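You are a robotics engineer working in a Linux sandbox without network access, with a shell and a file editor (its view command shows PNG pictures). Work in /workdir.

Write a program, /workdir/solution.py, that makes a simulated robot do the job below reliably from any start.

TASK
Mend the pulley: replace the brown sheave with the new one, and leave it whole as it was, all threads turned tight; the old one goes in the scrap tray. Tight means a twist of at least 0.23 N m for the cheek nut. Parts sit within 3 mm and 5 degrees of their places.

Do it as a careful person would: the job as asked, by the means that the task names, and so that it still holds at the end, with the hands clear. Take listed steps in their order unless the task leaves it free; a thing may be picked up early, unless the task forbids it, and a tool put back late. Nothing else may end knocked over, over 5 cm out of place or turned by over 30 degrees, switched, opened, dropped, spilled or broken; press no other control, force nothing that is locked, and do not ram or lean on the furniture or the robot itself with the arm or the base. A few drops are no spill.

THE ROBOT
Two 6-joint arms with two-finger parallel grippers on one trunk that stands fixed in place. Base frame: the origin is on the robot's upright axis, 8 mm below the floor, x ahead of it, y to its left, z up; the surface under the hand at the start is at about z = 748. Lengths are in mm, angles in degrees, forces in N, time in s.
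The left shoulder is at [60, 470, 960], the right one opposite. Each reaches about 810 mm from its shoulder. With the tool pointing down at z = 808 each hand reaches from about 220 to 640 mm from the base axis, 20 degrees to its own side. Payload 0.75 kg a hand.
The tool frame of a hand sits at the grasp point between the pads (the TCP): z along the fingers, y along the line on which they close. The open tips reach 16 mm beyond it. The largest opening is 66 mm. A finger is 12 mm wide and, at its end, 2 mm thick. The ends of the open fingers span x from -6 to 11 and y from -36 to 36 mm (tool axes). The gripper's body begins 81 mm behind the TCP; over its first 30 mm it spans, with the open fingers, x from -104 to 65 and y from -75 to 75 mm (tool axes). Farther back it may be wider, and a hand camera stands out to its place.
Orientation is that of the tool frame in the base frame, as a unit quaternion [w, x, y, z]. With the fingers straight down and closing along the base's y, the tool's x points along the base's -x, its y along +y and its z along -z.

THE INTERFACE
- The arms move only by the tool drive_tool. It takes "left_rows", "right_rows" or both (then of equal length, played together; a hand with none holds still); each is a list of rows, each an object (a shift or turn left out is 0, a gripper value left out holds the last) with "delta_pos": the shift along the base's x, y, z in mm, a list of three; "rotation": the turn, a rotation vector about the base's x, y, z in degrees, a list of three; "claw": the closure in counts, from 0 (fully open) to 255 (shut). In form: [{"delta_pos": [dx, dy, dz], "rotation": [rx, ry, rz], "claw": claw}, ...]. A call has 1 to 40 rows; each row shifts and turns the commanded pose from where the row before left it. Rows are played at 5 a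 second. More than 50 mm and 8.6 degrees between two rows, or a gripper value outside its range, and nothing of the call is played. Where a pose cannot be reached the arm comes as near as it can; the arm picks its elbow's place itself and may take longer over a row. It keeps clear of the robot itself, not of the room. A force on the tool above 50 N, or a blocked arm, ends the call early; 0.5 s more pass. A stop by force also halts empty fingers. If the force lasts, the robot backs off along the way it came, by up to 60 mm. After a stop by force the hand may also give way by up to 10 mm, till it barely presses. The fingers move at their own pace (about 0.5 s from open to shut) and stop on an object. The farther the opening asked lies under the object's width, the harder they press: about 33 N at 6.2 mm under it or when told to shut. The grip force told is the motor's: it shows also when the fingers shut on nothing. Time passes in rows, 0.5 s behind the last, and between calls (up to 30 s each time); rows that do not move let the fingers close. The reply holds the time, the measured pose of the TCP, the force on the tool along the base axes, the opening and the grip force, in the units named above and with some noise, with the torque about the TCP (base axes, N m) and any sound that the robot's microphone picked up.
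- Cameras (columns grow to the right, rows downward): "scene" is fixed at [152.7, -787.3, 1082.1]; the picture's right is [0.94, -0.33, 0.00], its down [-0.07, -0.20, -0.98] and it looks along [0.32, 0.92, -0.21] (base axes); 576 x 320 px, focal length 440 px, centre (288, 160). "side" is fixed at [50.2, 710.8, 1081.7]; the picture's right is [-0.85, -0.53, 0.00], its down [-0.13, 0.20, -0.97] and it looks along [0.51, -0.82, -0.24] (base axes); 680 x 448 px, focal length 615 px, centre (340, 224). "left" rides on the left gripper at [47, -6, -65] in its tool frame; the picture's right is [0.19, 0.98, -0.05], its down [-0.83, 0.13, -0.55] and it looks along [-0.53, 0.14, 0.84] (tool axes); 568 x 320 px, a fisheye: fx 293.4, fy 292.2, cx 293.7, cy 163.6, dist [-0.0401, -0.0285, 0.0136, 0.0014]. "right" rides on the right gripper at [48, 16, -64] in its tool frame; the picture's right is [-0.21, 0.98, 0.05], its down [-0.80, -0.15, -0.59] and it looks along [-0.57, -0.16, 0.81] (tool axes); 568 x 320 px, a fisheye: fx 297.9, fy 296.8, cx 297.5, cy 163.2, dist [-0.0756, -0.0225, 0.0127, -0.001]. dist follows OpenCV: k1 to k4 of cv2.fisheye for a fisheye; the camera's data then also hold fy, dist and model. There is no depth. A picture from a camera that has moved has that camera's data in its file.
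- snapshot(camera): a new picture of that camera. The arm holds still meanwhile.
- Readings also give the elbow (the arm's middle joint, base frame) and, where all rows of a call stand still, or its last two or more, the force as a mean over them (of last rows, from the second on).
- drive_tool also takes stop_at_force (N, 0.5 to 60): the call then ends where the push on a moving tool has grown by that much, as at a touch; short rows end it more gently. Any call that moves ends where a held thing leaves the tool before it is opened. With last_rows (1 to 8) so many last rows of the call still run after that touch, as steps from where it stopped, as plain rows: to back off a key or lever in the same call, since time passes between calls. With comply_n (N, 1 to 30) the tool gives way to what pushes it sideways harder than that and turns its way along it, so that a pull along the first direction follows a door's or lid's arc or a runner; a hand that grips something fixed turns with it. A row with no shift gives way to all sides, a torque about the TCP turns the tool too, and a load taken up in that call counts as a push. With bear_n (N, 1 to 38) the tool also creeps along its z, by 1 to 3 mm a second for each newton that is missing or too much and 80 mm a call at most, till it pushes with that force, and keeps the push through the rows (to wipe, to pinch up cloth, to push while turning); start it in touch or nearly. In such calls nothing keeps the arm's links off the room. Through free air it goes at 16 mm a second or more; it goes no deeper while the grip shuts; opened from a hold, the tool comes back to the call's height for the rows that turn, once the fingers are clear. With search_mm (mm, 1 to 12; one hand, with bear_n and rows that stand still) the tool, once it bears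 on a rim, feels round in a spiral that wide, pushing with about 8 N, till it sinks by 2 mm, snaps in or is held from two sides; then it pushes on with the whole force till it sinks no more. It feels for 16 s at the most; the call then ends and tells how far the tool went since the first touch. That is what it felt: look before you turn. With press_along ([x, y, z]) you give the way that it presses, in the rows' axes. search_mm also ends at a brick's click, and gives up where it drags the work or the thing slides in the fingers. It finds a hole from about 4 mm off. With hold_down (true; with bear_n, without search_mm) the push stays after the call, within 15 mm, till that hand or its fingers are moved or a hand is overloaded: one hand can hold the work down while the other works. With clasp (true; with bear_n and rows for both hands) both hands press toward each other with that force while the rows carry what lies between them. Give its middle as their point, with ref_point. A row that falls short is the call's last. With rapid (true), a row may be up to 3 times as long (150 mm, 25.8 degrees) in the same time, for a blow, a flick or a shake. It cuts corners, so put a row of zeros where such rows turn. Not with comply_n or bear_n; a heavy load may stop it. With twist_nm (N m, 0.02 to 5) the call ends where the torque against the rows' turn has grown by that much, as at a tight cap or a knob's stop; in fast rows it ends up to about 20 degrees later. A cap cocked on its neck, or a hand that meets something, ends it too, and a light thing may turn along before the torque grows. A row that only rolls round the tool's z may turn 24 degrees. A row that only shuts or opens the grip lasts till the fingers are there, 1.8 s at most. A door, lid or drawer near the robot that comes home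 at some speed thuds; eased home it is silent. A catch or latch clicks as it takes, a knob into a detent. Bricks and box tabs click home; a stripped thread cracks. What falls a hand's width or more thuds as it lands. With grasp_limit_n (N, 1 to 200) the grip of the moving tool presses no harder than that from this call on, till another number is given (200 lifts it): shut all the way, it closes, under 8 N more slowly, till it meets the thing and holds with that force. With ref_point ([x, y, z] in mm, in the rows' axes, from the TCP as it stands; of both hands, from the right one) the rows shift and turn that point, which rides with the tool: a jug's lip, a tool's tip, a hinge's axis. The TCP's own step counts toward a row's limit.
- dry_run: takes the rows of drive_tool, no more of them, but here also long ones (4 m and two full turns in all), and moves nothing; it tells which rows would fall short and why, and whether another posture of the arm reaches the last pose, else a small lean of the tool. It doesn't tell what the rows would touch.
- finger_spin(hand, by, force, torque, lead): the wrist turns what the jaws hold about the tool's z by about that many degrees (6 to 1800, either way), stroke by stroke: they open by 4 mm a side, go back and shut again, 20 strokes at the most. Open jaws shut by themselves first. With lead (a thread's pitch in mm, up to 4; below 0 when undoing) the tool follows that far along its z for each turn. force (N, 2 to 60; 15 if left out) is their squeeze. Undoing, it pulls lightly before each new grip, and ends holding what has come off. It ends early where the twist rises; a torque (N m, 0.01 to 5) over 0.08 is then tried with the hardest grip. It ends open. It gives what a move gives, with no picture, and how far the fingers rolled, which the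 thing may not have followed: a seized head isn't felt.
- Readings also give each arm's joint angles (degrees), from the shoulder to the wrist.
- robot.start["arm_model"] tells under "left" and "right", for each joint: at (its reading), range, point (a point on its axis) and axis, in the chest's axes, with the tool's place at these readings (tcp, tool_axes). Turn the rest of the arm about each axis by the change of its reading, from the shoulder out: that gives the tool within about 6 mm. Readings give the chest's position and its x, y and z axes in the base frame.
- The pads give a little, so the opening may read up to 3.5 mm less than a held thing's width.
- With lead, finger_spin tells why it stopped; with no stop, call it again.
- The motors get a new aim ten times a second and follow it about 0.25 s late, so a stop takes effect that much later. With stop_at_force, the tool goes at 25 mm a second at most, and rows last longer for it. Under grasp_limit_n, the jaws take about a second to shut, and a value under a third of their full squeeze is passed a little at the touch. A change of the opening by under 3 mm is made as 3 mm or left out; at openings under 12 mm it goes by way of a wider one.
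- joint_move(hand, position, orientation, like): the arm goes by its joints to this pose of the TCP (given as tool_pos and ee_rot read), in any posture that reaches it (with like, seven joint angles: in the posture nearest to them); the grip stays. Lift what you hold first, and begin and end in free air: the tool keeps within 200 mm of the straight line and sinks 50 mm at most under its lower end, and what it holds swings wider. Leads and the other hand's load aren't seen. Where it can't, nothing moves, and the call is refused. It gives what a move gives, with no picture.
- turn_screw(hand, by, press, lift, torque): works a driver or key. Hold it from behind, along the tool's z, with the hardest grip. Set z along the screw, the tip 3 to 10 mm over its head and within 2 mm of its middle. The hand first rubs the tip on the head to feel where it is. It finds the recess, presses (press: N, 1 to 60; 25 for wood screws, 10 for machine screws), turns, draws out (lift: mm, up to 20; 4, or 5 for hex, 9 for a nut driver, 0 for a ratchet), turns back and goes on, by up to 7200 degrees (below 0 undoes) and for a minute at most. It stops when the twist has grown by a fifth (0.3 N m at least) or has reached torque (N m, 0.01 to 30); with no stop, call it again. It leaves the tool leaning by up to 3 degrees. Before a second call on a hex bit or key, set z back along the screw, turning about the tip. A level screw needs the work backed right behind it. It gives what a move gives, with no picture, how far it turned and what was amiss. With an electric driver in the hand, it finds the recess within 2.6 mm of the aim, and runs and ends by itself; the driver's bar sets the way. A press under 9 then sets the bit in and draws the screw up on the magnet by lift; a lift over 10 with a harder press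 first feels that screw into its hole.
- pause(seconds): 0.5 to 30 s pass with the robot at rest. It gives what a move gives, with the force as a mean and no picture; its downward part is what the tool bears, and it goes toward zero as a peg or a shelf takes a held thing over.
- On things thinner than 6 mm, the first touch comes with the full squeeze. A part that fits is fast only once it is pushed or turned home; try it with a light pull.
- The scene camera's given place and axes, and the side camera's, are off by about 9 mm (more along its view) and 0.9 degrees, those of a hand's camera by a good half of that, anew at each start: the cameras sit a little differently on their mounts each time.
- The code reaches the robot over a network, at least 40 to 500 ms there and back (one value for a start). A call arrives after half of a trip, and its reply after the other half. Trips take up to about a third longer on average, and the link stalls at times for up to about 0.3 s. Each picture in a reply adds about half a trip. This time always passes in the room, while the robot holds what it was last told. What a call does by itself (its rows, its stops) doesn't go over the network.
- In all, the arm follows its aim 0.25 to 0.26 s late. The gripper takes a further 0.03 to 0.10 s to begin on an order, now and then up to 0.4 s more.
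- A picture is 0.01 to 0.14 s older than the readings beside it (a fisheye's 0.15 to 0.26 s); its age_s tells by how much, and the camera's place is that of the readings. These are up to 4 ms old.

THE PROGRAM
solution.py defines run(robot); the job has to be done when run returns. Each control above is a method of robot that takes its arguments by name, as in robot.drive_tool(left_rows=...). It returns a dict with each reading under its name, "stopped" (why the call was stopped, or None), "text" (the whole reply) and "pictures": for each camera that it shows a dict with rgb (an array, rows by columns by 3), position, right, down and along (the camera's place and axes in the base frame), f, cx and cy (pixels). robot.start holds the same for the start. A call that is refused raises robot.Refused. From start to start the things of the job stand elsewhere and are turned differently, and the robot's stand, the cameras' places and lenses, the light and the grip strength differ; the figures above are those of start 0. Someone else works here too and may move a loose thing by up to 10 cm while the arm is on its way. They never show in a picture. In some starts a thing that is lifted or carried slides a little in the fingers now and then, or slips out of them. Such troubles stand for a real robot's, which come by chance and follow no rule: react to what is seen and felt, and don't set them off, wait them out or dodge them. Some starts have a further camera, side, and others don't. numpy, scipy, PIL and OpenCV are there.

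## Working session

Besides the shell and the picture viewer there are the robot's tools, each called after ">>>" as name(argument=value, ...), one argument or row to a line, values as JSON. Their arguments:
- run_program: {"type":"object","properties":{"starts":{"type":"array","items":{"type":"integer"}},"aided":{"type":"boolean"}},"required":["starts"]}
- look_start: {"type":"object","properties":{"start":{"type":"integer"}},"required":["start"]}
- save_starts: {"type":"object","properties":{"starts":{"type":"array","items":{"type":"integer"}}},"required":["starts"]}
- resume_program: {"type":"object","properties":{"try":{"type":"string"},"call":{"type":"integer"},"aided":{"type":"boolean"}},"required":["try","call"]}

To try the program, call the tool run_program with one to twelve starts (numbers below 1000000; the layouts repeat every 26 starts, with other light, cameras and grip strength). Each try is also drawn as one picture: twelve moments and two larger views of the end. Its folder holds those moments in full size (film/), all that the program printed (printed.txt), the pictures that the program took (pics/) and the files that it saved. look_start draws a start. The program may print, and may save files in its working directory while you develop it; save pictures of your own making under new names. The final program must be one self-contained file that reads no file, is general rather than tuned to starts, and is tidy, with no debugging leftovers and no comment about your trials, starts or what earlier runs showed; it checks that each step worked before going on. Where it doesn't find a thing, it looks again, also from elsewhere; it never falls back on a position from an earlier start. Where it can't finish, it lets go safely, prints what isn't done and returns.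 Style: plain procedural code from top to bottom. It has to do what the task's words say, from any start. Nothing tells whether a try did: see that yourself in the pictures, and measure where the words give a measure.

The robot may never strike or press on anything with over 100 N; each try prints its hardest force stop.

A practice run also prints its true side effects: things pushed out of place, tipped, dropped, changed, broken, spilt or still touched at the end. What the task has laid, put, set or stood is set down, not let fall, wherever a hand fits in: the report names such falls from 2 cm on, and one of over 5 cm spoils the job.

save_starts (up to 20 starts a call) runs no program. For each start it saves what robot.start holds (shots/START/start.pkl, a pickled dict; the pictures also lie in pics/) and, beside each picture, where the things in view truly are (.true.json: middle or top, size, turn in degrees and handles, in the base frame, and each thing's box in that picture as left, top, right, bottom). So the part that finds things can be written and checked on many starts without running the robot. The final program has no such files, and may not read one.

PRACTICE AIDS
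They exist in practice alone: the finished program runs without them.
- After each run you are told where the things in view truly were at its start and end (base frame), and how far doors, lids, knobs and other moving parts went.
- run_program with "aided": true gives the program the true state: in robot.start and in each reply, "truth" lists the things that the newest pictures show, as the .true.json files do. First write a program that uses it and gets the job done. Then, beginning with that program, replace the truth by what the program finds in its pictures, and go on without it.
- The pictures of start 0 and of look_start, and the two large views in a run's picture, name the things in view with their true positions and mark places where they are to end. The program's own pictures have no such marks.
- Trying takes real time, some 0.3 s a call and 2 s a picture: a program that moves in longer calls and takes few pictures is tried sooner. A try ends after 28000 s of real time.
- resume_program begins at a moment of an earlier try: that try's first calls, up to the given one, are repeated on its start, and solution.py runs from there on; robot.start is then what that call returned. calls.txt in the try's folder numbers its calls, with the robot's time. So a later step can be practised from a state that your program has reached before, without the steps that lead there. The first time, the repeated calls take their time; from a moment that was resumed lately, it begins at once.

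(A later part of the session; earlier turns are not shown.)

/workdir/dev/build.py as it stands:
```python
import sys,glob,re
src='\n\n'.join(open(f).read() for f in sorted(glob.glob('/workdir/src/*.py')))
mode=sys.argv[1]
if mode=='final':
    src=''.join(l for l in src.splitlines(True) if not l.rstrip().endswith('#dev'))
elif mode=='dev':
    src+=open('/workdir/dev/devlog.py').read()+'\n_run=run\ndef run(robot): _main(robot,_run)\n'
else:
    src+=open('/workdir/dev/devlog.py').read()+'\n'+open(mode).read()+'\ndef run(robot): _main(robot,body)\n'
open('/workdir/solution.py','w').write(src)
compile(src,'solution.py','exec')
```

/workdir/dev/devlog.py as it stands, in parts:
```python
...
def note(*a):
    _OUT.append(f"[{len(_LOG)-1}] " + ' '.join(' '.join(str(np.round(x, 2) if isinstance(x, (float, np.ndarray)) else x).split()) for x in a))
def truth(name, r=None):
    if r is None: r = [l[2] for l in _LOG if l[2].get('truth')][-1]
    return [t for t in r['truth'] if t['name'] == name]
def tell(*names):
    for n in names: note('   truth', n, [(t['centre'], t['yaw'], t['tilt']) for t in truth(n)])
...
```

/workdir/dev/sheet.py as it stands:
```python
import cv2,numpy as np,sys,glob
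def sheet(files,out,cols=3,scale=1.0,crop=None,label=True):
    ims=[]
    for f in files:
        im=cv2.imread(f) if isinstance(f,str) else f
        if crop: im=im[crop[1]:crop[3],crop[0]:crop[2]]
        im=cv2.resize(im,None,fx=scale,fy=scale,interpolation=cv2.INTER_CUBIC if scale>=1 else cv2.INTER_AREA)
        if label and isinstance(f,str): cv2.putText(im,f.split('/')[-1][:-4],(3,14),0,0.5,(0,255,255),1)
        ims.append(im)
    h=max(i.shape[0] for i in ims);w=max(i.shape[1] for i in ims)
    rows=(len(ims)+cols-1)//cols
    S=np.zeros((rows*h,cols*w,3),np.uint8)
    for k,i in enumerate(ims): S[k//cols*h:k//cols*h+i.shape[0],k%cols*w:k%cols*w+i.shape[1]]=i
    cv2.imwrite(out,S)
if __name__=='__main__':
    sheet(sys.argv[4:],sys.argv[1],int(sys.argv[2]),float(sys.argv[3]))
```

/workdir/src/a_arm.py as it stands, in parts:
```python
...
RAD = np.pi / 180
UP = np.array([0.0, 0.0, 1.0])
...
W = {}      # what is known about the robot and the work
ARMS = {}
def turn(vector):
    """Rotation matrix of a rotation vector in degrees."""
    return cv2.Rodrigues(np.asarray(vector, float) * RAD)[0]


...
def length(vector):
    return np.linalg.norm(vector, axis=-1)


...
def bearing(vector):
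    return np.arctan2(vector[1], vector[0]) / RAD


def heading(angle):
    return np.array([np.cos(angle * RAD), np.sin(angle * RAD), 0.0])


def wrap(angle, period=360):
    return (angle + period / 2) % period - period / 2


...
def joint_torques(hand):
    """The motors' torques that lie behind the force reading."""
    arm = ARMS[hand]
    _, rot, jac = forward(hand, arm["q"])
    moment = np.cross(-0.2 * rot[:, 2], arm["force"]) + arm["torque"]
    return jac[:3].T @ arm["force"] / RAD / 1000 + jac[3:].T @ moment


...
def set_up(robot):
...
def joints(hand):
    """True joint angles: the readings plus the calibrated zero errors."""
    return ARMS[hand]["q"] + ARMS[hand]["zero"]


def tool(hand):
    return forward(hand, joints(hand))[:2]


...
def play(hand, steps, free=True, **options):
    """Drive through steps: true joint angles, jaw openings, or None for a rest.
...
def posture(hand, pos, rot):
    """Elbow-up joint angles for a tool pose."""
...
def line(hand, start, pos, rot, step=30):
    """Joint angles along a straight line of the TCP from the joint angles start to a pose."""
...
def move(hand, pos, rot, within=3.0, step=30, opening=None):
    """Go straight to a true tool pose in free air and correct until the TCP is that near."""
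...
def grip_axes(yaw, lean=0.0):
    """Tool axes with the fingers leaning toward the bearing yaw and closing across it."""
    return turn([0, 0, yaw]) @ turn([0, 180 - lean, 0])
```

>>> run_program(
  starts=[17],
  aided=true,
)

```text
start 17: the program ran to its end; ended at 80 s after 33 calls; force stops 0; side effects: wj pulley nut2 is still touched; picture: runs/009_start17/film.png
truly, at the start (base frame, mm): new sheave middle [331.0, 116.0, 761.0], turned 87.0 degrees; divider disc middle [420.0, -10.0, 795.0], turned -93.0 degrees; black sheave middle [420.0, -10.0, 809.0], turned -93.0 degrees; lifting eye middle [415.0, -119.0, 795.0], turned -93.0 degrees; upper cheek middle [419.0, -42.0, 827.0], turned -93.0 degrees; cheek nut middle [420.0, -10.0, 829.0], turned 82.0 degrees; cheek nut middle [416.0, -90.0, 831.0], turned -164.0 degrees; brown sheave middle [420.0, -10.0, 781.0], turned -93.0 degrees; pulley scrap top [481.0, -342.0, 755.0], turned 147.0 degrees; pulley frame middle [419.0, -42.0, 801.0], turned -93.0 degrees; pulley parts board middle [438.0, 202.0, 750.0], turned -94.0 degrees; pulley jig middle [418.0, -59.0, 756.0], turned -93.0 degrees; pulley spanner middle [350.0, -345.0, 764.0], turned -90.0 degrees; pulley parts board middle [420.0, -344.0, 751.0], turned -90.0 degrees; scrap tray middle [481.0, -342.0, 766.0], turned 147.0 degrees; green work t-shirt middle [434.0, 482.0, 783.0], its own corners (two of the hem, then the upper outer ends) [[299.0, 528.0, 744.0], [434.0, 500.0, 743.0], [347.0, 407.0, 745.0], [366.0, 562.0, 743.0]], the middle of its top edge [573.0, 471.0, 751.0], 13% lying open
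truly, at the end (base frame, mm): new sheave middle [331.0, 116.0, 761.0], turned 87.0 degrees; divider disc middle [421.0, -10.0, 795.0], turned -93.0 degrees; black sheave middle [421.0, -10.0, 809.0], turned -93.0 degrees; lifting eye middle [416.0, -120.0, 795.0], turned -90.0 degrees; upper cheek middle [419.0, -43.0, 827.0], turned -93.0 degrees; cheek nut middle [421.0, -11.0, 829.0], turned 82.0 degrees; cheek nut middle [417.0, -91.0, 837.0], turned -165.0 degrees; brown sheave middle [421.0, -10.0, 781.0], turned -93.0 degrees; pulley scrap top [481.0, -342.0, 755.0], turned 147.0 degrees; pulley frame middle [419.0, -43.0, 801.0], turned -93.0 degrees; pulley jig middle [418.0, -59.0, 756.0], turned -93.0 degrees; pulley parts board middle [438.0, 202.0, 750.0], turned -94.0 degrees; pulley parts board middle [420.0, -344.0, 751.0], turned -90.0 degrees; scrap tray middle [481.0, -342.0, 766.0], turned 147.0 degrees; pulley spanner middle [350.0, -345.0, 764.0], turned -90.0 degrees; leaflet middle [711.0, -107.0, 875.0], turned -88.0 degrees
```

```bash
cd /workdir && cat runs/$(ls runs | tail -1)/out.txt
```

```text
[2] above [-0.9 -0.5 88.6] [-0.4 0.1 -0.4] F [-13.7 -13.5 -3.2] Tz -0.02 op 26.1 0.1 2.7 nut [-1. -0. 7.] -164.0 0 2
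[7] near [ 0.4 0.4 35.1] [ 0.1 0.1 -120. ] F [7.1 7.4 0.7] Tz -0.02 op 26.1 0.0 10.8 nut [-1. -0. 7.] -164.0 0 7
[9] down [-0.4 0. 21.6] [ -0.1 -0. -120. ] F [2.2 3.2 5.1] Tz 0.01 op 26.1 0.0 12.9 nut [-1. -0. 7.] -164.0 0 8
[11] shut [-0.3 0. 21.5] [ -0. 0. -120.] F [3.88 4.04 5.63] Tz -0.01 op 16.4 12.7 15.0 nut [-1. -0. 7.] -164.0 0 12
[13] turned [ 0.4 -0.4 22.1] [ 0. 0. 119.3] F [-1.6 0.3 -6.2] Tz -0.01 op 16.4 12.1 18.6 nut [-1. -0. 8.] 75.0 0 19
[15] stroke [-1.6 -0.8 19.7] [ -0.2 -0. -120.1] F [ 2.37 1.75 -3.12] Tz 0.0 op 16.4 12.4 23.2 nut [-2. -0. 8.] 75.0 1 24
[17] turned [-1. -0.8 21.3] [ 0.1 0.3 119.3] F [-8.3 -6.5 0.2] Tz -0.01 op 16.4 11.7 26.8 nut [-1. -0. 9.] -45.0 0 31
[19] stroke [-1. -0.5 22.5] [ -0.2 0.1 -120.1] F [14.03 14.67 -0.77] Tz 0.07 op 16.4 12.8 31.4 nut [-1. -0. 9.] -45.0 0 36
[21] stroke [-1.3 -0.7 23.1] [ -0.3 0.1 -120. ] F [12.98 13.64 -0.98] Tz 0.05 op 16.4 12.2 38.3 nut [-2. -1. 10.] -167.0 0 46
[23] stroke [-1. 0. 24.2] [ 0.1 0.1 -120.1] F [14.32 14.61 -0.35] Tz 0.03 op 16.8 12.4 45.1 nut [-1. -0. 11.] 72.0 0 56
[25] stroke [-0.4 -1.1 24.3] [ -0. -0.1 -119.9] F [ 8.28 8.99 -0.72] Tz 0.02 op 16.8 12.2 52.0 nut [-1. -0. 12.] -47.0 0 65
[27] stroke [-1.1 -0.4 26.2] [ 0.1 -0.1 -119.8] F [ 7.11 7.08 -0.68] Tz 0.0 op 16.4 12.6 59.3 nut [-1. -1. 13.] -166.0 0 76
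[29] stroke [ 0. -0.2 27.7] [ 0.2 0.1 -119.9] F [12.44 13.31 -0.23] Tz 0.04 op 16.8 11.5 66.2 nut [ 0. -0. 13.] 74.0 0 86
[31] stroke [-1.7 0.4 27.7] [ 0.2 -0. -119.6] F [15.22 16.41 -0.47] Tz 0.08 op 16.4 12.4 72.8 nut [-1. -1. 13.] -43.0 1 95
[33] stroke [ 0.1 -1.1 28.3] [ 0.1 -0.1 -120. ] F [13.22 13.53 -0.67] Tz 0.02 op 16.4 11.9 79.7 nut [ 0. -1. 13.] -165.0 0 104
[33] real time 104.09
```

```bash
cd /workdir
ls runs/009_start17/pics/*right.png | tr '\n' ' ' | sed 's#runs/009_start17/pics/##g'; python3 dev/sheet.py view/a.png 2 1.3 $(ls runs/009_start17/pics/*right.png | sed -n '3p;5p;6p;$p')
```

```text
000_right.png 002_right.png 008_right.png 011_right.png 013_right.png 016_right.png 018_right.png 021_right.png 024_right.png 027_right.png 030_right.png 033_right.png 036_right.png 039_right.png 042_right.png 045_right.png 
```

View /workdir/view/a.png

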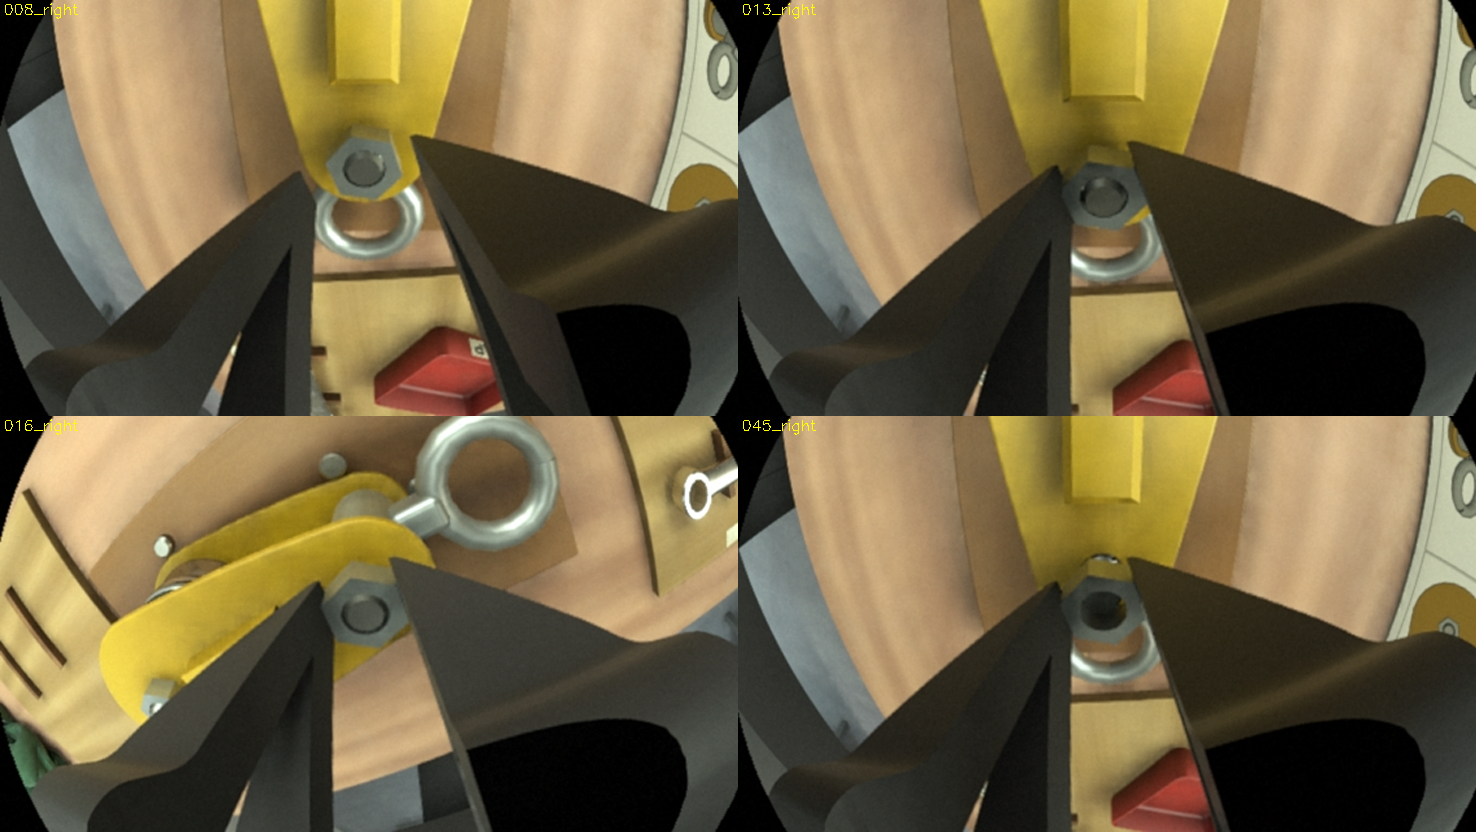

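```bash
cd /workdir && cat > dev/t3.py <<'E'
ZZ={(0, 'left'): {'zero': [-0.783, -0.32, 0.29, 2.286, -0.485, 2.209], 'obj': [479.87, 70.15, 829.69], 'yaw': -89.93}, (0, 'right'): {'zero': [-0.298, -0.119, 0.46, -0.518, 1.063, -0.727], 'obj': [477.99, 69.75, 830.16], 'yaw': -90.23}, (1, 'left'): {'zero': [-0.435, -0.126, -0.14, 0.857, 0.768, -2.037], 'obj': [441.32, 36.56, 828.54], 'yaw': -70.69}, (1, 'right'): {'zero': [0.31, -0.207, -0.127, 0.416, -0.901, 2.929], 'obj': [442.42, 38.76, 828.95], 'yaw': -70.53}, (17, 'left'): {'zero': [-0.331, -0.277, 0.446, 0.677, 0.11, 0.65], 'obj': [419.83, -9.88, 823.73], 'yaw': -92.61}, (17, 'right'): {'zero': [0.9, 0.049, 0.347, -2.027, -1.12, -0.939], 'obj': [420.31, -9.72, 823.86], 'yaw': -92.58}}
def body(robot):
    set_up(robot);t0=_time.time()
    b=truth('brown sheave',robot.start)[0]['centre'];s=min((0,1,17),key=lambda s:abs(ZZ[s,'left']['obj'][0]-b[0]))
    for h in ARMS: ARMS[h]['zero']=np.array(ZZ[s,h]['zero'])
    def at(h,x,y,z): Z=ZZ[s,h];return np.array(Z['obj'])+turn([0,0,Z['yaw']])@[x,y,z]
    def far(h,P): return length((P-ARMS[h]['point'][0])[:2])
    def out(h,P): return bearing(P-ARMS[h]['point'][0])
    def best(x): return min(ARMS,key=lambda h:far(h,at(h,x,0,0)))
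    def st(w,h,P,G,name):
        p,r=tool(h);r0=W['reply'];robot.snapshot(camera=h);T=truth(name)
        t=min(T,key=lambda t:length(t['centre']-P)) if T else dict(centre=P,yaw=None,tilt=None)
        note(w,(p+r@G-P).round(1),'F',ARMS[h]['force'].round(),'T7',joint_torques(h)[5],'op',ARMS[h]['opening'],r0[h+'_grasp_force'],r0['clock'],name[:5],(t['centre']-P).round(),t['yaw'],t['tilt'])
    def go(h,P,R,G,within=3.,**k): return move(h,P-R@G,R,within,**k)
    def over(h,P,R,G,**k):
        p,r=tool(h);z=at(h,0,0,55)[2]
        if p[2]<z: move(h,[p[0],p[1],z],r,8,step=15)
        q=P-R@G;move(h,[q[0],q[1],z],R,5,**k);robot.snapshot(camera=h)
    def park(h):
        p,r=tool(h);move(h,[p[0],p[1],930],r,10);sg=1 if h=='left' else -1
        P=at(h,40,0,0);q=np.array([330,P[1]+sg*300,960]);move(h,q,grip_axes(out(h,q)),10)
    def down(h,P,R,G,name,past=5):
        p,r=tool(h);play(h,line(h,joints(h),P-R@G-past*UP,R,4),free=False);st('down',h,P,G,name)
        if (tool(h)[0]+R@G-P)[2]>1.5:
            for rad in(1,2,3):
                z=(tool(h)[0]+R@G-P)[2]
                play(h,[posture(h,P-R@G+(z-6)*UP+rad*heading(a),R) for a in range(0,361,45)],free=False);st('wiggle',h,P,G,name)
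                if z-(tool(h)[0]+R@G-P)[2]>1.5:
                    play(h,line(h,joints(h),P-R@G-past*UP,R,4),free=False);st('down',h,P,G,name)
                    if (tool(h)[0]+R@G-P)[2]<1.5: break
        play(h,[joints(h)],free=False)
    def plan(h,P):
        need=far(h,P)-565;mu=np.clip(need/3.5,0,4);need-=3.5*mu
        half=120 if need<=0 else 60 if need<31 else 30
        lean=0 if need<=0 else np.arcsin(need/213/np.cos(half*RAD))/RAD
        return mu,half,lean
    GN=np.array([2,0,13.])
    def nut_axes(h,P,mu,lean,yaw): return turn(-mu*heading(out(h,P)+90))@grip_axes(yaw,lean)
    def arc(h,P,mu,lean,a,b,z0,z1,step):
        n=int(np.ceil(abs(b-a)/step));o=[]
        for t in np.arange(1,n+1)/n:
            R=nut_axes(h,P,mu,lean,a+(b-a)*t);o.append(posture(h,P+UP*(z0+(z1-z0)*t)-R@GN,R))
        return o
    park('left');park('right')
    N={}
    for x in(80,0):
        h=best(x);P=at(h,x,0,0);t=min(truth('cheek nut',robot.start),key=lambda t:length(t['centre']-P))
        mu,half,lean=plan(h,P);o=out(h,P);a=o-half;a+=wrap(t['yaw']-90-a,60);z=max(t['centre'][2]-P[2],4)+1.5+lean/15
        note('NUT',x,h,far(h,P),mu,half,lean);step=24 if half>100 else 15
        R=nut_axes(h,P,mu,lean,a);over(h,P,R,GN,opening=26);go(h,P+(z+12)*UP,R,GN,.8);go(h,P+z*UP,R,GN,1,step=6);st('on',h,P,GN,'cheek nut')
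        k=0
        while z<15.5+lean/15:
            z1=z+half/120;zz=min(z1,14.5+lean/15)
            play(h,[0. if k==0 else 14.5]+arc(h,P,mu,lean,a,a+2*half,min(z,zz),zz,step)+[None]+([] if k<2 else [26.]+arc(h,P,mu,lean,a+2*half,a,zz,zz,step)),free=k>=2,rapid=True)
            if k<2:
                st('turned',h,P,GN,'cheek nut');play(h,[26.]+arc(h,P,mu,lean,a+2*half,a,zz,zz,step),rapid=True)
            z=z1;k+=1
            if k*half%240==0: st('stroke',h,P,GN,'cheek nut')
        a=o+wrap(a-o,60);R=grip_axes(a,max(0,(far(h,P)-565)/3.6));go(h,P+13*UP,R,GN,.8);play(h,[13.],free=False);st('grip',h,P,GN,'cheek nut')
        go(h,P+20*UP,R,GN,3,step=4);st('lift',h,P,GN,'cheek nut')
        S=at(h,x and 135 or -42,-45,-54);over(h,S,R,GN);go(h,S+8*UP,R,GN,1);down(h,S,R,GN,'cheek nut');play(h,[28.],free=False);over(h,S,R,GN);st('left',h,S,GN,'cheek nut')
        N[x]=(h,P,S,R,a,mu,half,lean,step);park(h)
    parts=[]
    for name,x,z,S,G,op in(('upper cheek',40,6,(75,-105,-72),[2,0,13],30),('black sheave',0,-15,(-20,-98,-72),[2,0,8],66),('divider disc',0,-29,(-20,-98,-58),[3,0,15],66),('brown sheave',0,-43,(-20,-98,-44),[2,0,9],66)):
        h=best(x);P=at(h,x,0,z);S=at(h,*S);G=np.array(G,float);o=out(h,P);a=o if x==0 else o+wrap(ZZ[s,h]['yaw']-o,180)
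        R=grip_axes(a,max(0,(far(h,P)-565)/3.6/np.cos((a-o)*RAD)));note(name,h,a)
        over(h,P,R,G,opening=op);go(h,P+22*UP,R,G,.8);st('near',h,P,G,name);go(h,P,R,G,1,step=6);play(h,[0.],free=False);st('grip',h,P,G,name)
        go(h,at(h,x,0,32),R,G,3,step=5);st('lift',h,P,G,name)
        over(h,S,R,G);go(h,S+10*UP,R,G,1);down(h,S,R,G,name);play(h,[float(op)],free=False);over(h,S,R,G);st('left',h,S,G,name)
        over(h,P,R,G);parts.append((name,x,h,P,S,R,G,op));park(h);tell('pulley frame','lifting eye')
    for name,x,h,P,S,R,G,op in parts[::-1]:
        over(h,S,R,G,opening=op);go(h,S+22*UP,R,G,.8);st('near',h,S,G,name);go(h,S,R,G,1,step=6);play(h,[0.],free=False);st('grip',h,S,G,name)
        over(h,P,R,G);go(h,at(h,x,0,27),R,G,.6);st('above',h,P,G,name);down(h,P,R,G,name);play(h,[float(op)],free=False);over(h,P,R,G);st('left',h,P,G,name);park(h)
    for x,(h,P,S,R,a,mu,half,lean,step) in N.items():
        over(h,S,R,GN,opening=28);go(h,S+15*UP,R,GN,.8);st('near',h,S,GN,'cheek nut');go(h,S+UP,R,GN,1,step=6);play(h,[13.],free=False);st('grip',h,S,GN,'cheek nut')
        over(h,P,R,GN);go(h,P+21*UP,R,GN,.6);st('above',h,P,GN,'cheek nut');down(h,P+14*UP,R,GN,'cheek nut');play(h,[26.],free=False);st('open',h,P,GN,'cheek nut')
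        o=out(h,P);b=o+half+wrap(a-o-half,60);z=14.5+lean/15;k=0
        play(h,arc(h,P,mu,lean,a+.1,b,z,z,step),rapid=True)
        for k in range(1400//half):
            z1=max(z-half/120,5.5+lean/15)
            play(h,[14.5]+arc(h,P,mu,lean,b,b-2*half,z-2,z1-2,step),free=False,rapid=True);z=z1;tq=abs(joint_torques(h)[5])
            if (k+1)*half%240==0 or tq>.07 or z<7.5: st('turned',h,P,GN,'cheek nut')
            play(h,[26.]+arc(h,P,mu,lean,b-2*half,b,z,z,step),rapid=True)
            if tq>.07: break
        st('seated',h,P,GN,'cheek nut');t=min(truth('cheek nut'),key=lambda t:length(t['centre']-P))
        a=o+20+wrap(t['yaw']-90-o-20,60);play(h,arc(h,P,mu,lean,b+.1,a,z,z,step),rapid=True);play(h,[0.],free=False)
        for k in range(14):
            play(h,arc(h,P,mu,lean,a,a-4,z,z,8),free=False);a-=4;st('tight',h,P,GN,'cheek nut')
        play(h,[26.],free=False);over(h,P,R,GN);park(h)
E
python3 dev/build.py dev/t3.py
```

```text
(no output)
```

>>> run_program(
  starts=[0,1,17],
  aided=true,
)

```text
start 0: the program ran to its end; ended at 840 s after 599 calls; force stops 0; side effects: none; picture: runs/010_start0/film.png
truly, at the start (base frame, mm): new sheave middle [366.0, 234.0, 767.0], turned 169.0 degrees; divider disc middle [479.0, 71.0, 801.0], turned -90.0 degrees; black sheave middle [479.0, 71.0, 815.0], turned -90.0 degrees; lifting eye middle [479.0, -38.0, 801.0], turned -90.0 degrees; upper cheek middle [479.0, 39.0, 833.0], turned -90.0 degrees; cheek nut middle [479.0, 71.0, 834.0], turned -90.0 degrees; cheek nut middle [479.0, -9.0, 834.0], turned -90.0 degrees; brown sheave middle [479.0, 71.0, 787.0], turned -90.0 degrees; pulley scrap top [551.0, -238.0, 761.0], turned -89.0 degrees; pulley frame middle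 [479.0, 39.0, 807.0], turned -90.0 degrees; pulley spanner middle [441.0, -246.0, 769.0], turned -81.0 degrees; pulley jig middle [479.0, 22.0, 762.0], turned -90.0 degrees; pulley parts board middle [510.0, -236.0, 757.0], turned -81.0 degrees; pulley parts board middle [480.0, 322.0, 756.0], turned -88.0 degrees; scrap tray middle [551.0, -238.0, 772.0], turned -89.0 degrees
truly, at the end (base frame, mm): new sheave middle [366.0, 234.0, 767.0], turned 169.0 degrees; divider disc middle [483.0, 75.0, 801.0], turned -92.0 degrees; black sheave middle [483.0, 75.0, 815.0], turned -97.0 degrees; lifting eye middle [474.0, -33.0, 800.0], turned -106.0 degrees; upper cheek middle [596.0, -32.0, 757.0], turned -170.0 degrees; cheek nut middle [434.0, 114.0, 780.0], turned 119.0 degrees; cheek nut middle [553.0, -130.0, 761.0], turned -107.0 degrees; brown sheave middle [483.0, 75.0, 787.0], turned -91.0 degrees; pulley scrap top [551.0, -238.0, 761.0], turned -89.0 degrees; pulley spanner middle [441.0, -246.0, 769.0], turned -81.0 degrees; pulley parts board middle [480.0, 322.0, 756.0], turned -88.0 degrees; pulley parts board middle [510.0, -236.0, 757.0], turned -81.0 degrees; scrap tray middle [551.0, -238.0, 772.0], turned -89.0 degrees; green work t-shirt middle [451.0, 568.0, 789.0], its own corners (two of the hem, then the upper outer ends) [[313.0, 604.0, 749.0], [450.0, 586.0, 749.0], [369.0, 486.0, 750.0], [377.0, 642.0, 749.0]], the middle of its top edge [591.0, 567.0, 757.0], 13% lying open; pulley frame middle [482.0, 42.0, 807.0], turned -91.0 degrees; pulley jig middle [482.0, 26.0, 762.0], turned -91.0 degrees

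start 1: the program ran to its end; ended at 796 s after 627 calls; force stops 0; side effects: none; picture: runs/010_start1/film.png
truly, at the start (base frame, mm): new sheave middle [322.0, 237.0, 766.0], turned -140.0 degrees; divider disc middle [441.0, 37.0, 800.0], turned -71.0 degrees; black sheave middle [441.0, 37.0, 814.0], turned -71.0 degrees; lifting eye middle [477.0, -67.0, 800.0], turned -71.0 degrees; upper cheek middle [452.0, 6.0, 832.0], turned -71.0 degrees; cheek nut middle [441.0, 37.0, 833.0], turned -71.0 degrees; cheek nut middle [467.0, -39.0, 833.0], turned -71.0 degrees; brown sheave middle [441.0, 37.0, 786.0], turned -71.0 degrees; pulley scrap top [462.0, -272.0, 760.0], turned 20.0 degrees; pulley frame middle [452.0, 6.0, 806.0], turned -71.0 degrees; pulley spanner middle [360.0, -306.0, 768.0], turned -84.0 degrees; scrap tray middle [462.0, -272.0, 771.0], turned 20.0 degrees; pulley jig middle [458.0, -10.0, 761.0], turned -71.0 degrees; pulley parts board middle [430.0, -299.0, 756.0], turned -84.0 degrees; pulley parts board middle [438.0, 251.0, 755.0], turned -87.0 degrees; leaflet middle [734.0, 39.0, 879.0], turned -87.0 degrees
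truly, at the end (base frame, mm): new sheave middle [322.0, 237.0, 766.0], turned -140.0 degrees; divider disc middle [443.0, 35.0, 824.0], turned -71.0 degrees; black sheave middle [603.0, -55.0, 757.0], turned 165.0 degrees; lifting eye middle [473.0, -68.0, 799.0], turned -81.0 degrees; upper cheek middle [382.0, -78.0, 754.0], turned -73.0 degrees; cheek nut middle [443.0, 37.0, 839.0], turned -4.0 degrees; cheek nut middle [468.0, -39.0, 840.0], turned 112.0 degrees; brown sheave middle [443.0, 37.0, 786.0], turned -74.0 degrees; pulley scrap top [462.0, -272.0, 760.0], turned 20.0 degrees; pulley spanner middle [360.0, -306.0, 768.0], turned -84.0 degrees; pulley parts board middle [430.0, -299.0, 756.0], turned -84.0 degrees; pulley parts board middle [438.0, 251.0, 755.0], turned -87.0 degrees; scrap tray middle [462.0, -272.0, 771.0], turned 20.0 degrees; green work t-shirt middle [454.0, 524.0, 788.0], its own corners (two of the hem, then the upper outer ends) [[318.0, 569.0, 748.0], [454.0, 542.0, 748.0], [368.0, 448.0, 749.0], [385.0, 603.0, 748.0]], the middle of its top edge [593.0, 514.0, 756.0], 13% lying open; pulley frame middle [453.0, 6.0, 806.0], turned -72.0 degrees; pulley jig middle [459.0, -10.0, 761.0], turned -71.0 degrees

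start 17: the program ran to its end; ended at 1204 s after 792 calls; force stops 1, the hardest at 50 N; side effects: wj pulley nut1 was dropped, not set down; picture: runs/010_start17/film.png
truly, at the start (base frame, mm): new sheave middle [331.0, 116.0, 761.0], turned 87.0 degrees; divider disc middle [420.0, -10.0, 795.0], turned -93.0 degrees; black sheave middle [420.0, -10.0, 809.0], turned -93.0 degrees; lifting eye middle [415.0, -119.0, 795.0], turned -93.0 degrees; upper cheek middle [419.0, -42.0, 827.0], turned -93.0 degrees; cheek nut middle [420.0, -10.0, 829.0], turned 82.0 degrees; cheek nut middle [416.0, -90.0, 831.0], turned -164.0 degrees; brown sheave middle [420.0, -10.0, 781.0], turned -93.0 degrees; pulley scrap top [481.0, -342.0, 755.0], turned 147.0 degrees; pulley frame middle [419.0, -42.0, 801.0], turned -93.0 degrees; pulley parts board middle [438.0, 202.0, 750.0], turned -94.0 degrees; pulley jig middle [418.0, -59.0, 756.0], turned -93.0 degrees; pulley spanner middle [350.0, -345.0, 764.0], turned -90.0 degrees; pulley parts board middle [420.0, -344.0, 751.0], turned -90.0 degrees; scrap tray middle [481.0, -342.0, 766.0], turned 147.0 degrees; green work t-shirt middle [434.0, 482.0, 783.0], its own corners (two of the hem, then the upper outer ends) [[299.0, 528.0, 744.0], [434.0, 500.0, 743.0], [347.0, 407.0, 745.0], [366.0, 562.0, 743.0]], the middle of its top edge [573.0, 471.0, 751.0], 13% lying open
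truly, at the end (base frame, mm): new sheave middle [331.0, 116.0, 761.0], turned 87.0 degrees; divider disc middle [458.0, 36.0, 771.0], turned 40.0 degrees; black sheave middle [312.0, 40.0, 752.0], turned -105.0 degrees; lifting eye middle [424.0, -118.0, 795.0], turned -77.0 degrees; upper cheek middle [553.0, -116.0, 749.0], turned -162.0 degrees; cheek nut middle [380.0, 72.0, 750.0], turned -164.0 degrees; cheek nut middle [541.0, -85.0, 748.0], turned -156.0 degrees; brown sheave middle [498.0, 128.0, 779.0], turned 84.0 degrees; pulley scrap top [481.0, -342.0, 755.0], turned 147.0 degrees; pulley parts board middle [438.0, 202.0, 750.0], turned -94.0 degrees; green work t-shirt middle [434.0, 482.0, 783.0], its own corners (two of the hem, then the upper outer ends) [[299.0, 528.0, 744.0], [434.0, 500.0, 743.0], [347.0, 407.0, 745.0], [366.0, 562.0, 743.0]], the middle of its top edge [573.0, 471.0, 751.0], 13% lying open; pulley frame middle [420.0, -41.0, 801.0], turned -93.0 degrees; pulley spanner middle [350.0, -345.0, 764.0], turned -90.0 degrees; pulley jig middle [418.0, -59.0, 756.0], turned -93.0 degrees; pulley parts board middle [420.0, -344.0, 751.0], turned -90.0 degrees
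```

```bash
cd /workdir; cut -c1-170 runs/010_start0/out.txt | sed 's/\. / /g; s/\.\]/]/g; s/\[ /[/g'
```

```text
[4] NUT 80 right 621.11 4.0 30 13.2
[16] on [-0.1 -0.4 5.9] F [8 9 8] T7 0.05 op 25.9 0.0 20.0 cheek [1 1 4] -90.0 0
[18] turned [-0.1 0 6.2] F [-18 -18 -2] T7 0.06 op 16.1 32.6 22.7 cheek [2 1 4] -30.0 0
[21] turned [0.8 1.2 7.8] F [-15 -15 1] T7 0.02 op 16.4 10.2 26.9 cheek [2 2 4] 30.0 0
[29] stroke [-0 0.8 8.7] F [-18 -24 -0] T7 0.05 op 25.5 0.0 49.3 cheek [2 2 6] 28.0 0
[38] stroke [-0.2 -1.2 10 ] F [-18 -24 -0] T7 0.04 op 25.5 0.1 76.6 cheek [0 1 8] 149.0 0
[47] stroke [0.5 0.3 14 ] F [-17 -24 0] T7 0.05 op 25.5 0.0 104.0 cheek [1 2 10] -90.0 0
[56] stroke [-0.1 -0.1 14.5] F [-18 -24 -1] T7 0.0 op 25.5 0.1 131.0 cheek [1 2 12] 28.0 0
[65] stroke [-0 0.2 15.7] F [-17 -22 -0] T7 -0.02 op 25.5 0.0 158.4 cheek [1 2 13] 148.0 0
[74] grip [0.8 -0 13.3] F [-20 -20 -0] T7 0.07 op 16.4 16.6 168.6 cheek [2 1 13] 149.0 0
[76] lift [0.2 -0.7 19.1] F [0 -1 -8] T7 0.02 op 16.4 16.3 170.3 cheek [1 1 19] 149.0 0
[87] down [0.3 1.6 1 ] F [-3 -2 13] T7 -0.04 op 16.4 16.7 181.4 cheek [3 1 1] 149.0 1
[93] left [0.2 1.6 95.7] F [-3 -4 -3] T7 0.04 op 28.3 0.1 187.1 cheek [3 2 -0] 149.0 0
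[95] NUT 0 left 579.68 4.0 60 0.37
[108] on [0.2 0.1 7 ] F [-18 17 -1] T7 -0.03 op 25.9 0.1 205.5 cheek [-1 1 4] -90.0 0
[110] turned [-0.2 -0.2 6 ] F [11 -11 -3] T7 -0.03 op 16.1 33.5 208.8 cheek [-1 1 4] 29.0 0
[113] turned [2.3 0.4 6.5] F [20 -20 -3] T7 -0.08 op 16.8 9.4 215.0 cheek [-2 2 5] 149.0 0
[117] stroke [0.1 1.4 5.7] F [22 -20 -3] T7 0.07 op 26.6 0.0 228.4 cheek [-1 2 6] 28.0 0
[122] stroke [0.6 0.8 9.6] F [5 -4 -6] T7 0.0 op 26.6 0.0 248.5 cheek [0 2 8] 148.0 0
[127] stroke [-0.5 -0.2 11.9] F [19 -19 -2] T7 -0.02 op 25.5 0.1 268.6 cheek [-1 2 10] -94.0 0
[132] stroke [-1 1.7 11 ] F [23 -22 -2] T7 0.0 op 25.9 0.0 289.1 cheek [0 1 12] 27.0 0
[137] stroke [0.1 0.7 16.5] F [-4 5 -6] T7 0.01 op 26.6 0.1 308.5 cheek [0 1 13] 148.0 0
[142] grip [0 0.1 13 ] F [1 -1 -3] T7 -0.01 op 16.4 16.3 314.6 cheek [-1 1 13] 149.0 0
[144] lift [0.6 -0.2 18.7] F [4 -4 -8] T7 -0.01 op 16.4 16.3 316.1 cheek [0 -0 19] 149.0 0
[151] down [0.8 -0 0.7] F [7 -5 14] T7 -0.01 op 16.4 16.7 323.4 cheek [0 1 1] 148.0 0
[157] left [0.1 0.8 97.4] F [16 -14 -2] T7 -0.07 op 28.3 0.0 328.9 cheek [-1 2 0] 148.0 0
[159] upper cheek left -89.93
[170] near [-0 -0.1 21.7] F [12 -11 -3] T7 0.01 op 28.3 0.0 345.1 upper [-1 9 -3] -90.0 0
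[173] grip [0.5 0.1 0.6] F [6 -5 6] T7 0.01 op 15.4 32.7 348.2 upper [-1 8 -3] -90.0 0
[176] lift [-0.5 -0.4 24.2] F [-1 1 -11] T7 -0.07 op 15.4 32.9 351.8 upper [-2 8 21] -91.0 0
[182] down [0.9 -1.1 1.1] F [1 -0 9] T7 0.02 op 15.4 32.9 358.3 upper [0 7 -3] -90.0 0
[188] left [1.7 -2.2 119.7] F [2 -2 3] T7 -0.01 op 29.4 0.1 364.4 upper [0 7 -3] -90.0 0
[192] truth pulley frame [([479.0, 40.0, 807.0], -90.0, 0)]
[192] truth lifting eye [([480.0, -37.0, 801.0], -87.0, 1)]
[192] black sheave left -43.62
[203] near [0.4 -0.2 22.9] F [-20 19 -2] T7 0.02 op 65.5 0.1 383.3 black [-2 2 0] -94.0 0
[206] grip [0.5 -0.4 -0 ] F [5 -5 6] T7 0.01 op 54.2 33.1 387.1 black [-2 2 0] -94.0 0
[208] lift [-0.1 0.3 46.7] F [-2 2 -9] T7 0.06 op 54.2 33.0 390.3 black [-2 3 46] -94.0 0
[221] down [1.2 -2.3 3.6] F [-5 6 16] T7 -0.03 op 54.2 33.5 404.0 black [-1 -0 3] -93.0 1
[223] wiggle [3.2 -4.2 3.4] F [7 -10 10] T7 0.0 op 54.2 32.8 406.9 black [1 -2 3] -94.0 2
[225] wiggle [3.1 -2.7 3.3] F [10 -13 -5] T7 0.05 op 54.2 32.6 409.8 black [2 -0 3] -94.0 1
[227] wiggle [4.3 -1.1 2.2] F [10 -15 -4] T7 0.06 op 54.2 33.2 412.9 black [3 1 2] -94.0 1
[233] left [-0.2 -1.6 119.5] F [-1 2 3] T7 -0.0 op 66.1 0.1 418.7 black [1 1 0] -94.0 0
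[237] truth pulley frame [([479.0, 40.0, 807.0], -91.0, 0)]
[237] truth lifting eye [([480.0, -37.0, 801.0], -88.0, 1)]
[237] divider disc left -43.62
[244] near [0.1 -0.3 22.9] F [22 -22 -2] T7 0.01 op 66.1 0.1 433.3 divid [-1 2 0] -93.0 0
[248] grip [0.3 -0.6 1.1] F [11 -11 2] T7 -0.05 op 54.6 33.2 437.8 divid [-1 2 0] -93.0 0
[250] lift [0.2 0.2 58.2] F [-2 1 -9] T7 0.03 op 54.6 33.0 441.3 divid [-1 2 57] -93.0 0
[259] down [-0.5 -1.1 1.3] F [-4 4 12] T7 0.04 op 54.6 33.3 450.6 divid [-2 1 0] -93.0 0
[265] left [0.5 -0.4 101.1] F [-2 1 2] T7 -0.01 op 65.5 0.0 456.2 divid [-2 1 0] -93.0 0
[269] truth pulley frame [([479.0, 39.0, 807.0], -90.0, 0)]
[269] truth lifting eye [([480.0, -38.0, 801.0], -87.0, 1)]
[269] brown sheave left -43.62
[280] near [-0.3 -0.1 22.4] F [3 -4 -2] T7 0.01 op 65.5 0.0 474.6 brown [-1 2 0] -92.0 0
[284] grip [-0.5 0.5 -0.6] F [2 -2 -0] T7 0.04 op 54.2 32.3 479.1 brown [-1 2 0] -92.0 0
[286] lift [-0 -0.2 72.1] F [-3 2 -9] T7 0.02 op 54.2 32.9 483.4 brown [-1 1 72] -92.0 0
[298] down [0.6 -1.4 -0.3] F [0 -0 12] T7 -0.05 op 54.2 33.1 495.6 brown [0 -1 0] -92.0 1
[304] left [1.3 -0.1 90.9] F [-12 16 -2] T7 0.0 op 66.1 0.2 501.2 brown [1 -1 0] -92.0 0
[308] truth pulley frame [([479.0, 39.0, 807.0], -90.0, 0)]
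[308] truth lifting eye [([480.0, -38.0, 801.0], -87.0, 1)]
[313] near [-0.2 -0.5 22.3] F [4 -6 -7] T7 -0.01 op 66.1 0.1 513.4 brown [1 -1 0] -92.0 0
[316] grip [0.4 0.8 -1.1] F [0 -1 5] T7 0.05 op 54.2 33.3 517.0 brown [1 -0 0] -91.0 0
[327] above [0 0.1 69.6] F [0 -1 3] T7 -0.04 op 54.2 33.1 528.1 brown [1 -0 70] -92.0 0
[329] down [8.6 -6.7 42.4] F [-11 12 37] T7 0.02 op 54.6 33.0 533.0 brown [6 -4 49] -91.0 0
[331] wiggle [2.8 -1.9 38.3] F [19 -20 -6] T7 -0.0 op 54.2 32.8 536.0 brown [1 -0 44] -91.0 3
[333] down [3.3 -2.3 -0.8] F [14 -12 8] T7 -0.03 op 54.2 33.2 539.3 brown [2 -0 5] -91.0 2
[339] left [0.6 -1.7 89.5] F [21 -21 -1] T7 0.02 op 66.1 0.1 544.7 brown [2 -0 0] -91.0 0
[345] near [-0.4 -0.2 21.2] F [4 -4 4] T7 0.03 op 66.1 0.0 554.0 divid [-2 1 0] -93.0 0
[352] grip [-0 0.7 -1.6] F [5 -6 7] T7 -0.04 op 54.6 33.3 561.5 divid [-1 2 0] -93.0 0
[364] above [0.1 0.8 56.6] F [-20 20 -4] T7 -0.02 op 54.6 33.3 573.8 divid [-1 2 57] -92.0 0
[366] down [2.5 -1.4 -0.9] F [11 -9 10] T7 0.04 op 54.6 33.2 578.1 divid [1 -0 0] -92.0 2
[372] left [-2.8 2.9 63.8] F [-11 11 -0] T7 0.01 op 65.5 0.2 583.5 divid [1 -0 0] -92.0 0
[381] near [0.2 -0.5 21.9] F [12 -16 -6] T7 0.06 op 65.5 0.0 596.0 black [1 1 0] -94.0 0
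[384] grip [-0.9 0.2 0.1] F [1 -3 5] T7 0.03 op 54.6 33.0 599.6 black [0 -0 0] -94.0 0
[392] above [-0 -0.4 41.9] F [-4 4 3] T7 0.02 op 54.6 33.1 608.2 black [1 -1 42] -94.0 0
[394] down [0.9 -0.5 -0.2] F [8 -8 11] T7 -0.0 op 54.6 33.1 611.8 black [2 -0 0] -93.0 0
[400] left [1 -0.3 64.1] F [-20 20 -3] T7 0.04 op 66.1 0.2 616.9 black [2 -1 0] -93.0 0
[411] near [-0.2 0.1 21.8] F [12 -17 -5] T7 -0.03 op 30.1 0.1 632.3 upper [3 1 -3] -92.0 0
[414] grip [0.9 -0.4 0.8] F [4 -5 7] T7 -0.07 op 15.4 33.3 635.4 upper [0 -0 -3] -91.0 0
[422] above [0.4 0 20.4] F [-23 20 -4] T7 0.01 op 15.4 33.2 644.0 upper [-1 -0 17] -91.0 1
[424] down [4.1 -5.6 16.5] F [11 -10 20] T7 0.08 op 15.4 32.7 646.5 upper [3 -6 13] -90.0 1
[426] wiggle [2.7 -1.5 17.3] F [16 -16 -4] T7 0.03 op 15.4 33.1 649.5 upper [2 -2 14] -91.0 1
[428] wiggle [3.1 -1.8 17.2] F [21 -20 -3] T7 -0.01 op 15.4 32.7 652.5 upper [2 -2 14] -91.0 1
[430] wiggle [3.6 -2.4 17.1] F [25 -24 -1] T7 0.02 op 15.4 33.0 655.4 upper [2 -3 14] -91.0 1
[436] left [1.4 -0.7 39.9] F [25 -22 1] T7 0.0 op 30.4 0.1 659.7 upper [3 -3 13] -91.0 0
[446] near [0 -0 14.8] F [1 2 0] T7 0.05 op 28.3 0.0 673.3 cheek [5 1 -0] 149.0 0
[450] grip [0.8 1.8 1.6] F [-10 -9 5] T7 0.04 op 16.4 16.5 677.3 cheek [4 2 -0] 150.0 0
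[462] above [0.1 0.4 21.7] F [7 7 3] T7 -0.01 op 16.4 16.8 689.2 cheek [1 2 20] 150.0 1
[464] down [2.4 3.5 7.4] F [14 14 18] T7 -0.05 op 16.4 16.2 691.2 cheek [4 5 6] 150.0 1
[466] wiggle [1.7 1.3 7.7] F [-19 -19 4] T7 0.01 op 16.4 16.7 694.1 cheek [3 3 6] 150.0 1
[468] wiggle [1.9 1.5 7.8] F [-18 -20 3] T7 0.01 op 16.4 16.5 697.1 cheek [3 3 6] 150.0 1
[470] wiggle [3.1 0.9 7.6] F [-20 -21 3] T7 -0.05 op 16.4 16.0 700.0 cheek [5 3 6] 150.0 0
[473] open [2.8 0.3 21.6] F [3 3 -0] T7 0.06 op 26.2 0.0 702.5 cheek [4 2 20] 150.0 0
[477] !! drive_tool {'stopped': 'stopped in row 5 (right hand): the held thing left the tool; the commanded pose is now the measured one', 'stopped in row 5 (right hand)'
[480] turned [3 -0.9 15.9] F [-17 -24 0] T7 -0.1 op 13.6 5.5 714.8 cheek [-39 122 -54] 148.0 0
[482] seated [-0.2 -0.6 14.3] F [-19 -19 -0] T7 -0.06 op 25.5 0.0 717.1 cheek [-39 122 -54] 148.0 0
[486] tight [3.4 -3.9 17.6] F [21 20 -2] T7 -0.2 op 12.2 33.4 720.7 cheek [-39 122 -54] 148.0 0
[488] tight [6.6 -2.4 21.3] F [-14 -18 3] T7 -0.15 op 11.9 32.7 722.0 cheek [-39 122 -54] 148.0 0
[490] tight [6.4 -2.6 17.3] F [20 17 11] T7 -0.37 op 12.2 33.3 723.3 cheek [-39 122 -54] 148.0 0
[492] tight [6.2 -3.2 17.4] F [13 10 8] T7 -0.29 op 12.2 33.1 724.6 cheek [-39 122 -54] 148.0 0
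[494] tight [5.2 -3.6 18 ] F [-12 -17 2] T7 -0.25 op 12.2 33.4 725.9 cheek [-39 122 -54] 148.0 0
[496] tight [5.8 -2.5 19.2] F [-14 -20 0] T7 -0.27 op 12.2 32.7 727.4 cheek [-39 122 -54] 148.0 0
[498] tight [5.7 -2.1 19.8] F [-12 -20 2] T7 -0.27 op 11.9 33.3 728.9 cheek [-39 122 -54] 148.0 0
[500] tight [5.7 -2.1 20.3] F [-8 -14 2] T7 -0.33 op 11.9 33.0 730.3 cheek [-39 122 -54] 148.0 0
[502] tight [6.7 -2.3 20.5] F [-8 -14 2] T7 -0.21 op 11.5 33.1 731.6 cheek [-39 122 -54] 148.0 0
[504] tight [5.4 -2.1 19.8] F [-16 -21 2] T7 -0.16 op 11.5 32.9 732.9 cheek [-39 122 -54] 148.0 0
[506] tight [5.3 -2.4 19.9] F [-14 -21 2] T7 -0.13 op 11.2 33.4 734.5 cheek [-39 122 -54] 148.0 0
[508] tight [8.8 -9.4 17.5] F [-14 -25 3] T7 -0.13 op 5.9 32.9 735.9 cheek [-39 122 -54] 148.0 0
[510] tight [11 -12.7 15 ] F [-18 -31 2] T7 -0.11 op 4.5 32.6 737.2 cheek [-39 122 -54] 148.0 0
[512] tight [12.6 -14.8 12.9] F [-17 -31 -0] T7 -0.13 op 3.8 33.6 738.5 cheek [-39 122 -54] 148.0 0
[525] near [0.1 -0.3 14 ] F [15 -14 -5] T7 0.07 op 27.6 0.0 755.7 cheek [4 5 0] 148.0 0
[529] grip [-1.3 1.1 1.2] F [15 -14 -6] T7 -0.0 op 12.6 0.0 759.7 cheek [-1 2 4] 119.0 90
[541] above [1.1 -0.5 20.7] F [-7 7 1] T7 -0.01 op 12.6 0.0 772.0 cheek [-46 44 -50] 119.0 90
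[543] down [1.4 -0.2 2.7] F [4 -3 13] T7 -0.03 op 12.2 0.0 773.8 cheek [-46 44 -64] 119.0 90
[545] wiggle [1.4 -0.1 2.7] F [6 -8 -1] T7 -0.02 op 12.2 0.0 776.7 cheek [-46 44 -64] 119.0 90
[547] wiggle [1.3 0.2 2.6] F [-2 1 -1] T7 0.07 op 12.2 0.0 779.7 cheek [-46 44 -64] 119.0 90
[549] wiggle [3.1 -1.3 2.9] F [18 -19 1] T7 0.06 op 12.2 0.2 782.6 cheek [-46 44 -64] 119.0 90
[552] open [2.9 -0.5 18.4] F [-1 1 -1] T7 -0.01 op 25.5 0.0 785.2 cheek [-46 44 -50] 119.0 90
[561] turned [-0.6 -1.3 13.5] F [21 -21 -0] T7 0.08 op 14.7 0.3 806.2 cheek [-46 44 -50] 119.0 90
[563] seated [-0.1 -0.5 12 ] F [21 -21 -2] T7 0.01 op 25.5 0.0 809.3 cheek [-46 44 -50] 119.0 90
[567] tight [-1.1 -0.2 13.8] F [7 -5 5] T7 0.04 op 0.0 25.5 813.1 cheek [-46 44 -50] 119.0 90
[569] tight [-1.4 -0.2 11.8] F [-11 11 1] T7 0.0 op 0.0 25.7 814.5 cheek [-46 44 -50] 119.0 90
[571] tight [-0.8 -0.4 11.7] F [9 -10 2] T7 0.1 op 0.0 25.4 815.8 cheek [-46 44 -50] 119.0 90
[573] tight [-0.6 -0.3 11.7] F [10 -10 2] T7 0.03 op 0.0 26.1 817.1 cheek [-46 44 -50] 119.0 90
[575] tight [-1.1 -0.6 10.6] F [12 -12 1] T7 0.06 op 0.0 25.6 818.7 cheek [-46 44 -50] 119.0 90
[577] tight [-1 -0.5 10.6] F [7 -7 -1] T7 0.04 op 0.0 25.5 820.0 cheek [-46 44 -50] 119.0 90
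[579] tight [-1 -0.5 10.6] F [3 -4 -2] T7 0.04 op 0.0 25.7 821.3 cheek [-46 44 -50] 119.0 90
[581] tight [-1 -0.6 10.6] F [6 -6 -2] T7 0.01 op 0.0 25.9 822.6 cheek [-46 44 -50] 119.0 90
[583] tight [-1 -0.5 10.6] F [6 -7 -1] T7 0.02 op 0.0 25.5 824.2 cheek [-46 44 -50] 119.0 90
[585] tight [-1 -0.5 10.6] F [4 -5 -2] T7 0.03 op 0.0 26.1 825.5 cheek [-46 44 -50] 119.0 90
[587] tight [-1.1 -0.6 11 ] F [3 -4 -2] T7 0.06 op 0.0 26.0 826.8 cheek [-46 44 -50] 119.0 90
[589] tight [-1.4 -0.5 11 ] F [-10 8 -4] T7 -0.02 op 0.0 25.6 828.1 cheek [-46 44 -50] 119.0 90
[591] tight [-1.4 -0.1 11.3] F [5 -7 -0] T7 0.01 op 0.0 25.5 829.4 cheek [-46 44 -50] 119.0 90
[593] tight [-1.5 0.1 10.9] F [-10 8 -4] T7 0.0 op 0.0 25.7 830.7 cheek [-46 44 -50] 119.0 90
[599] real time 938.17
```

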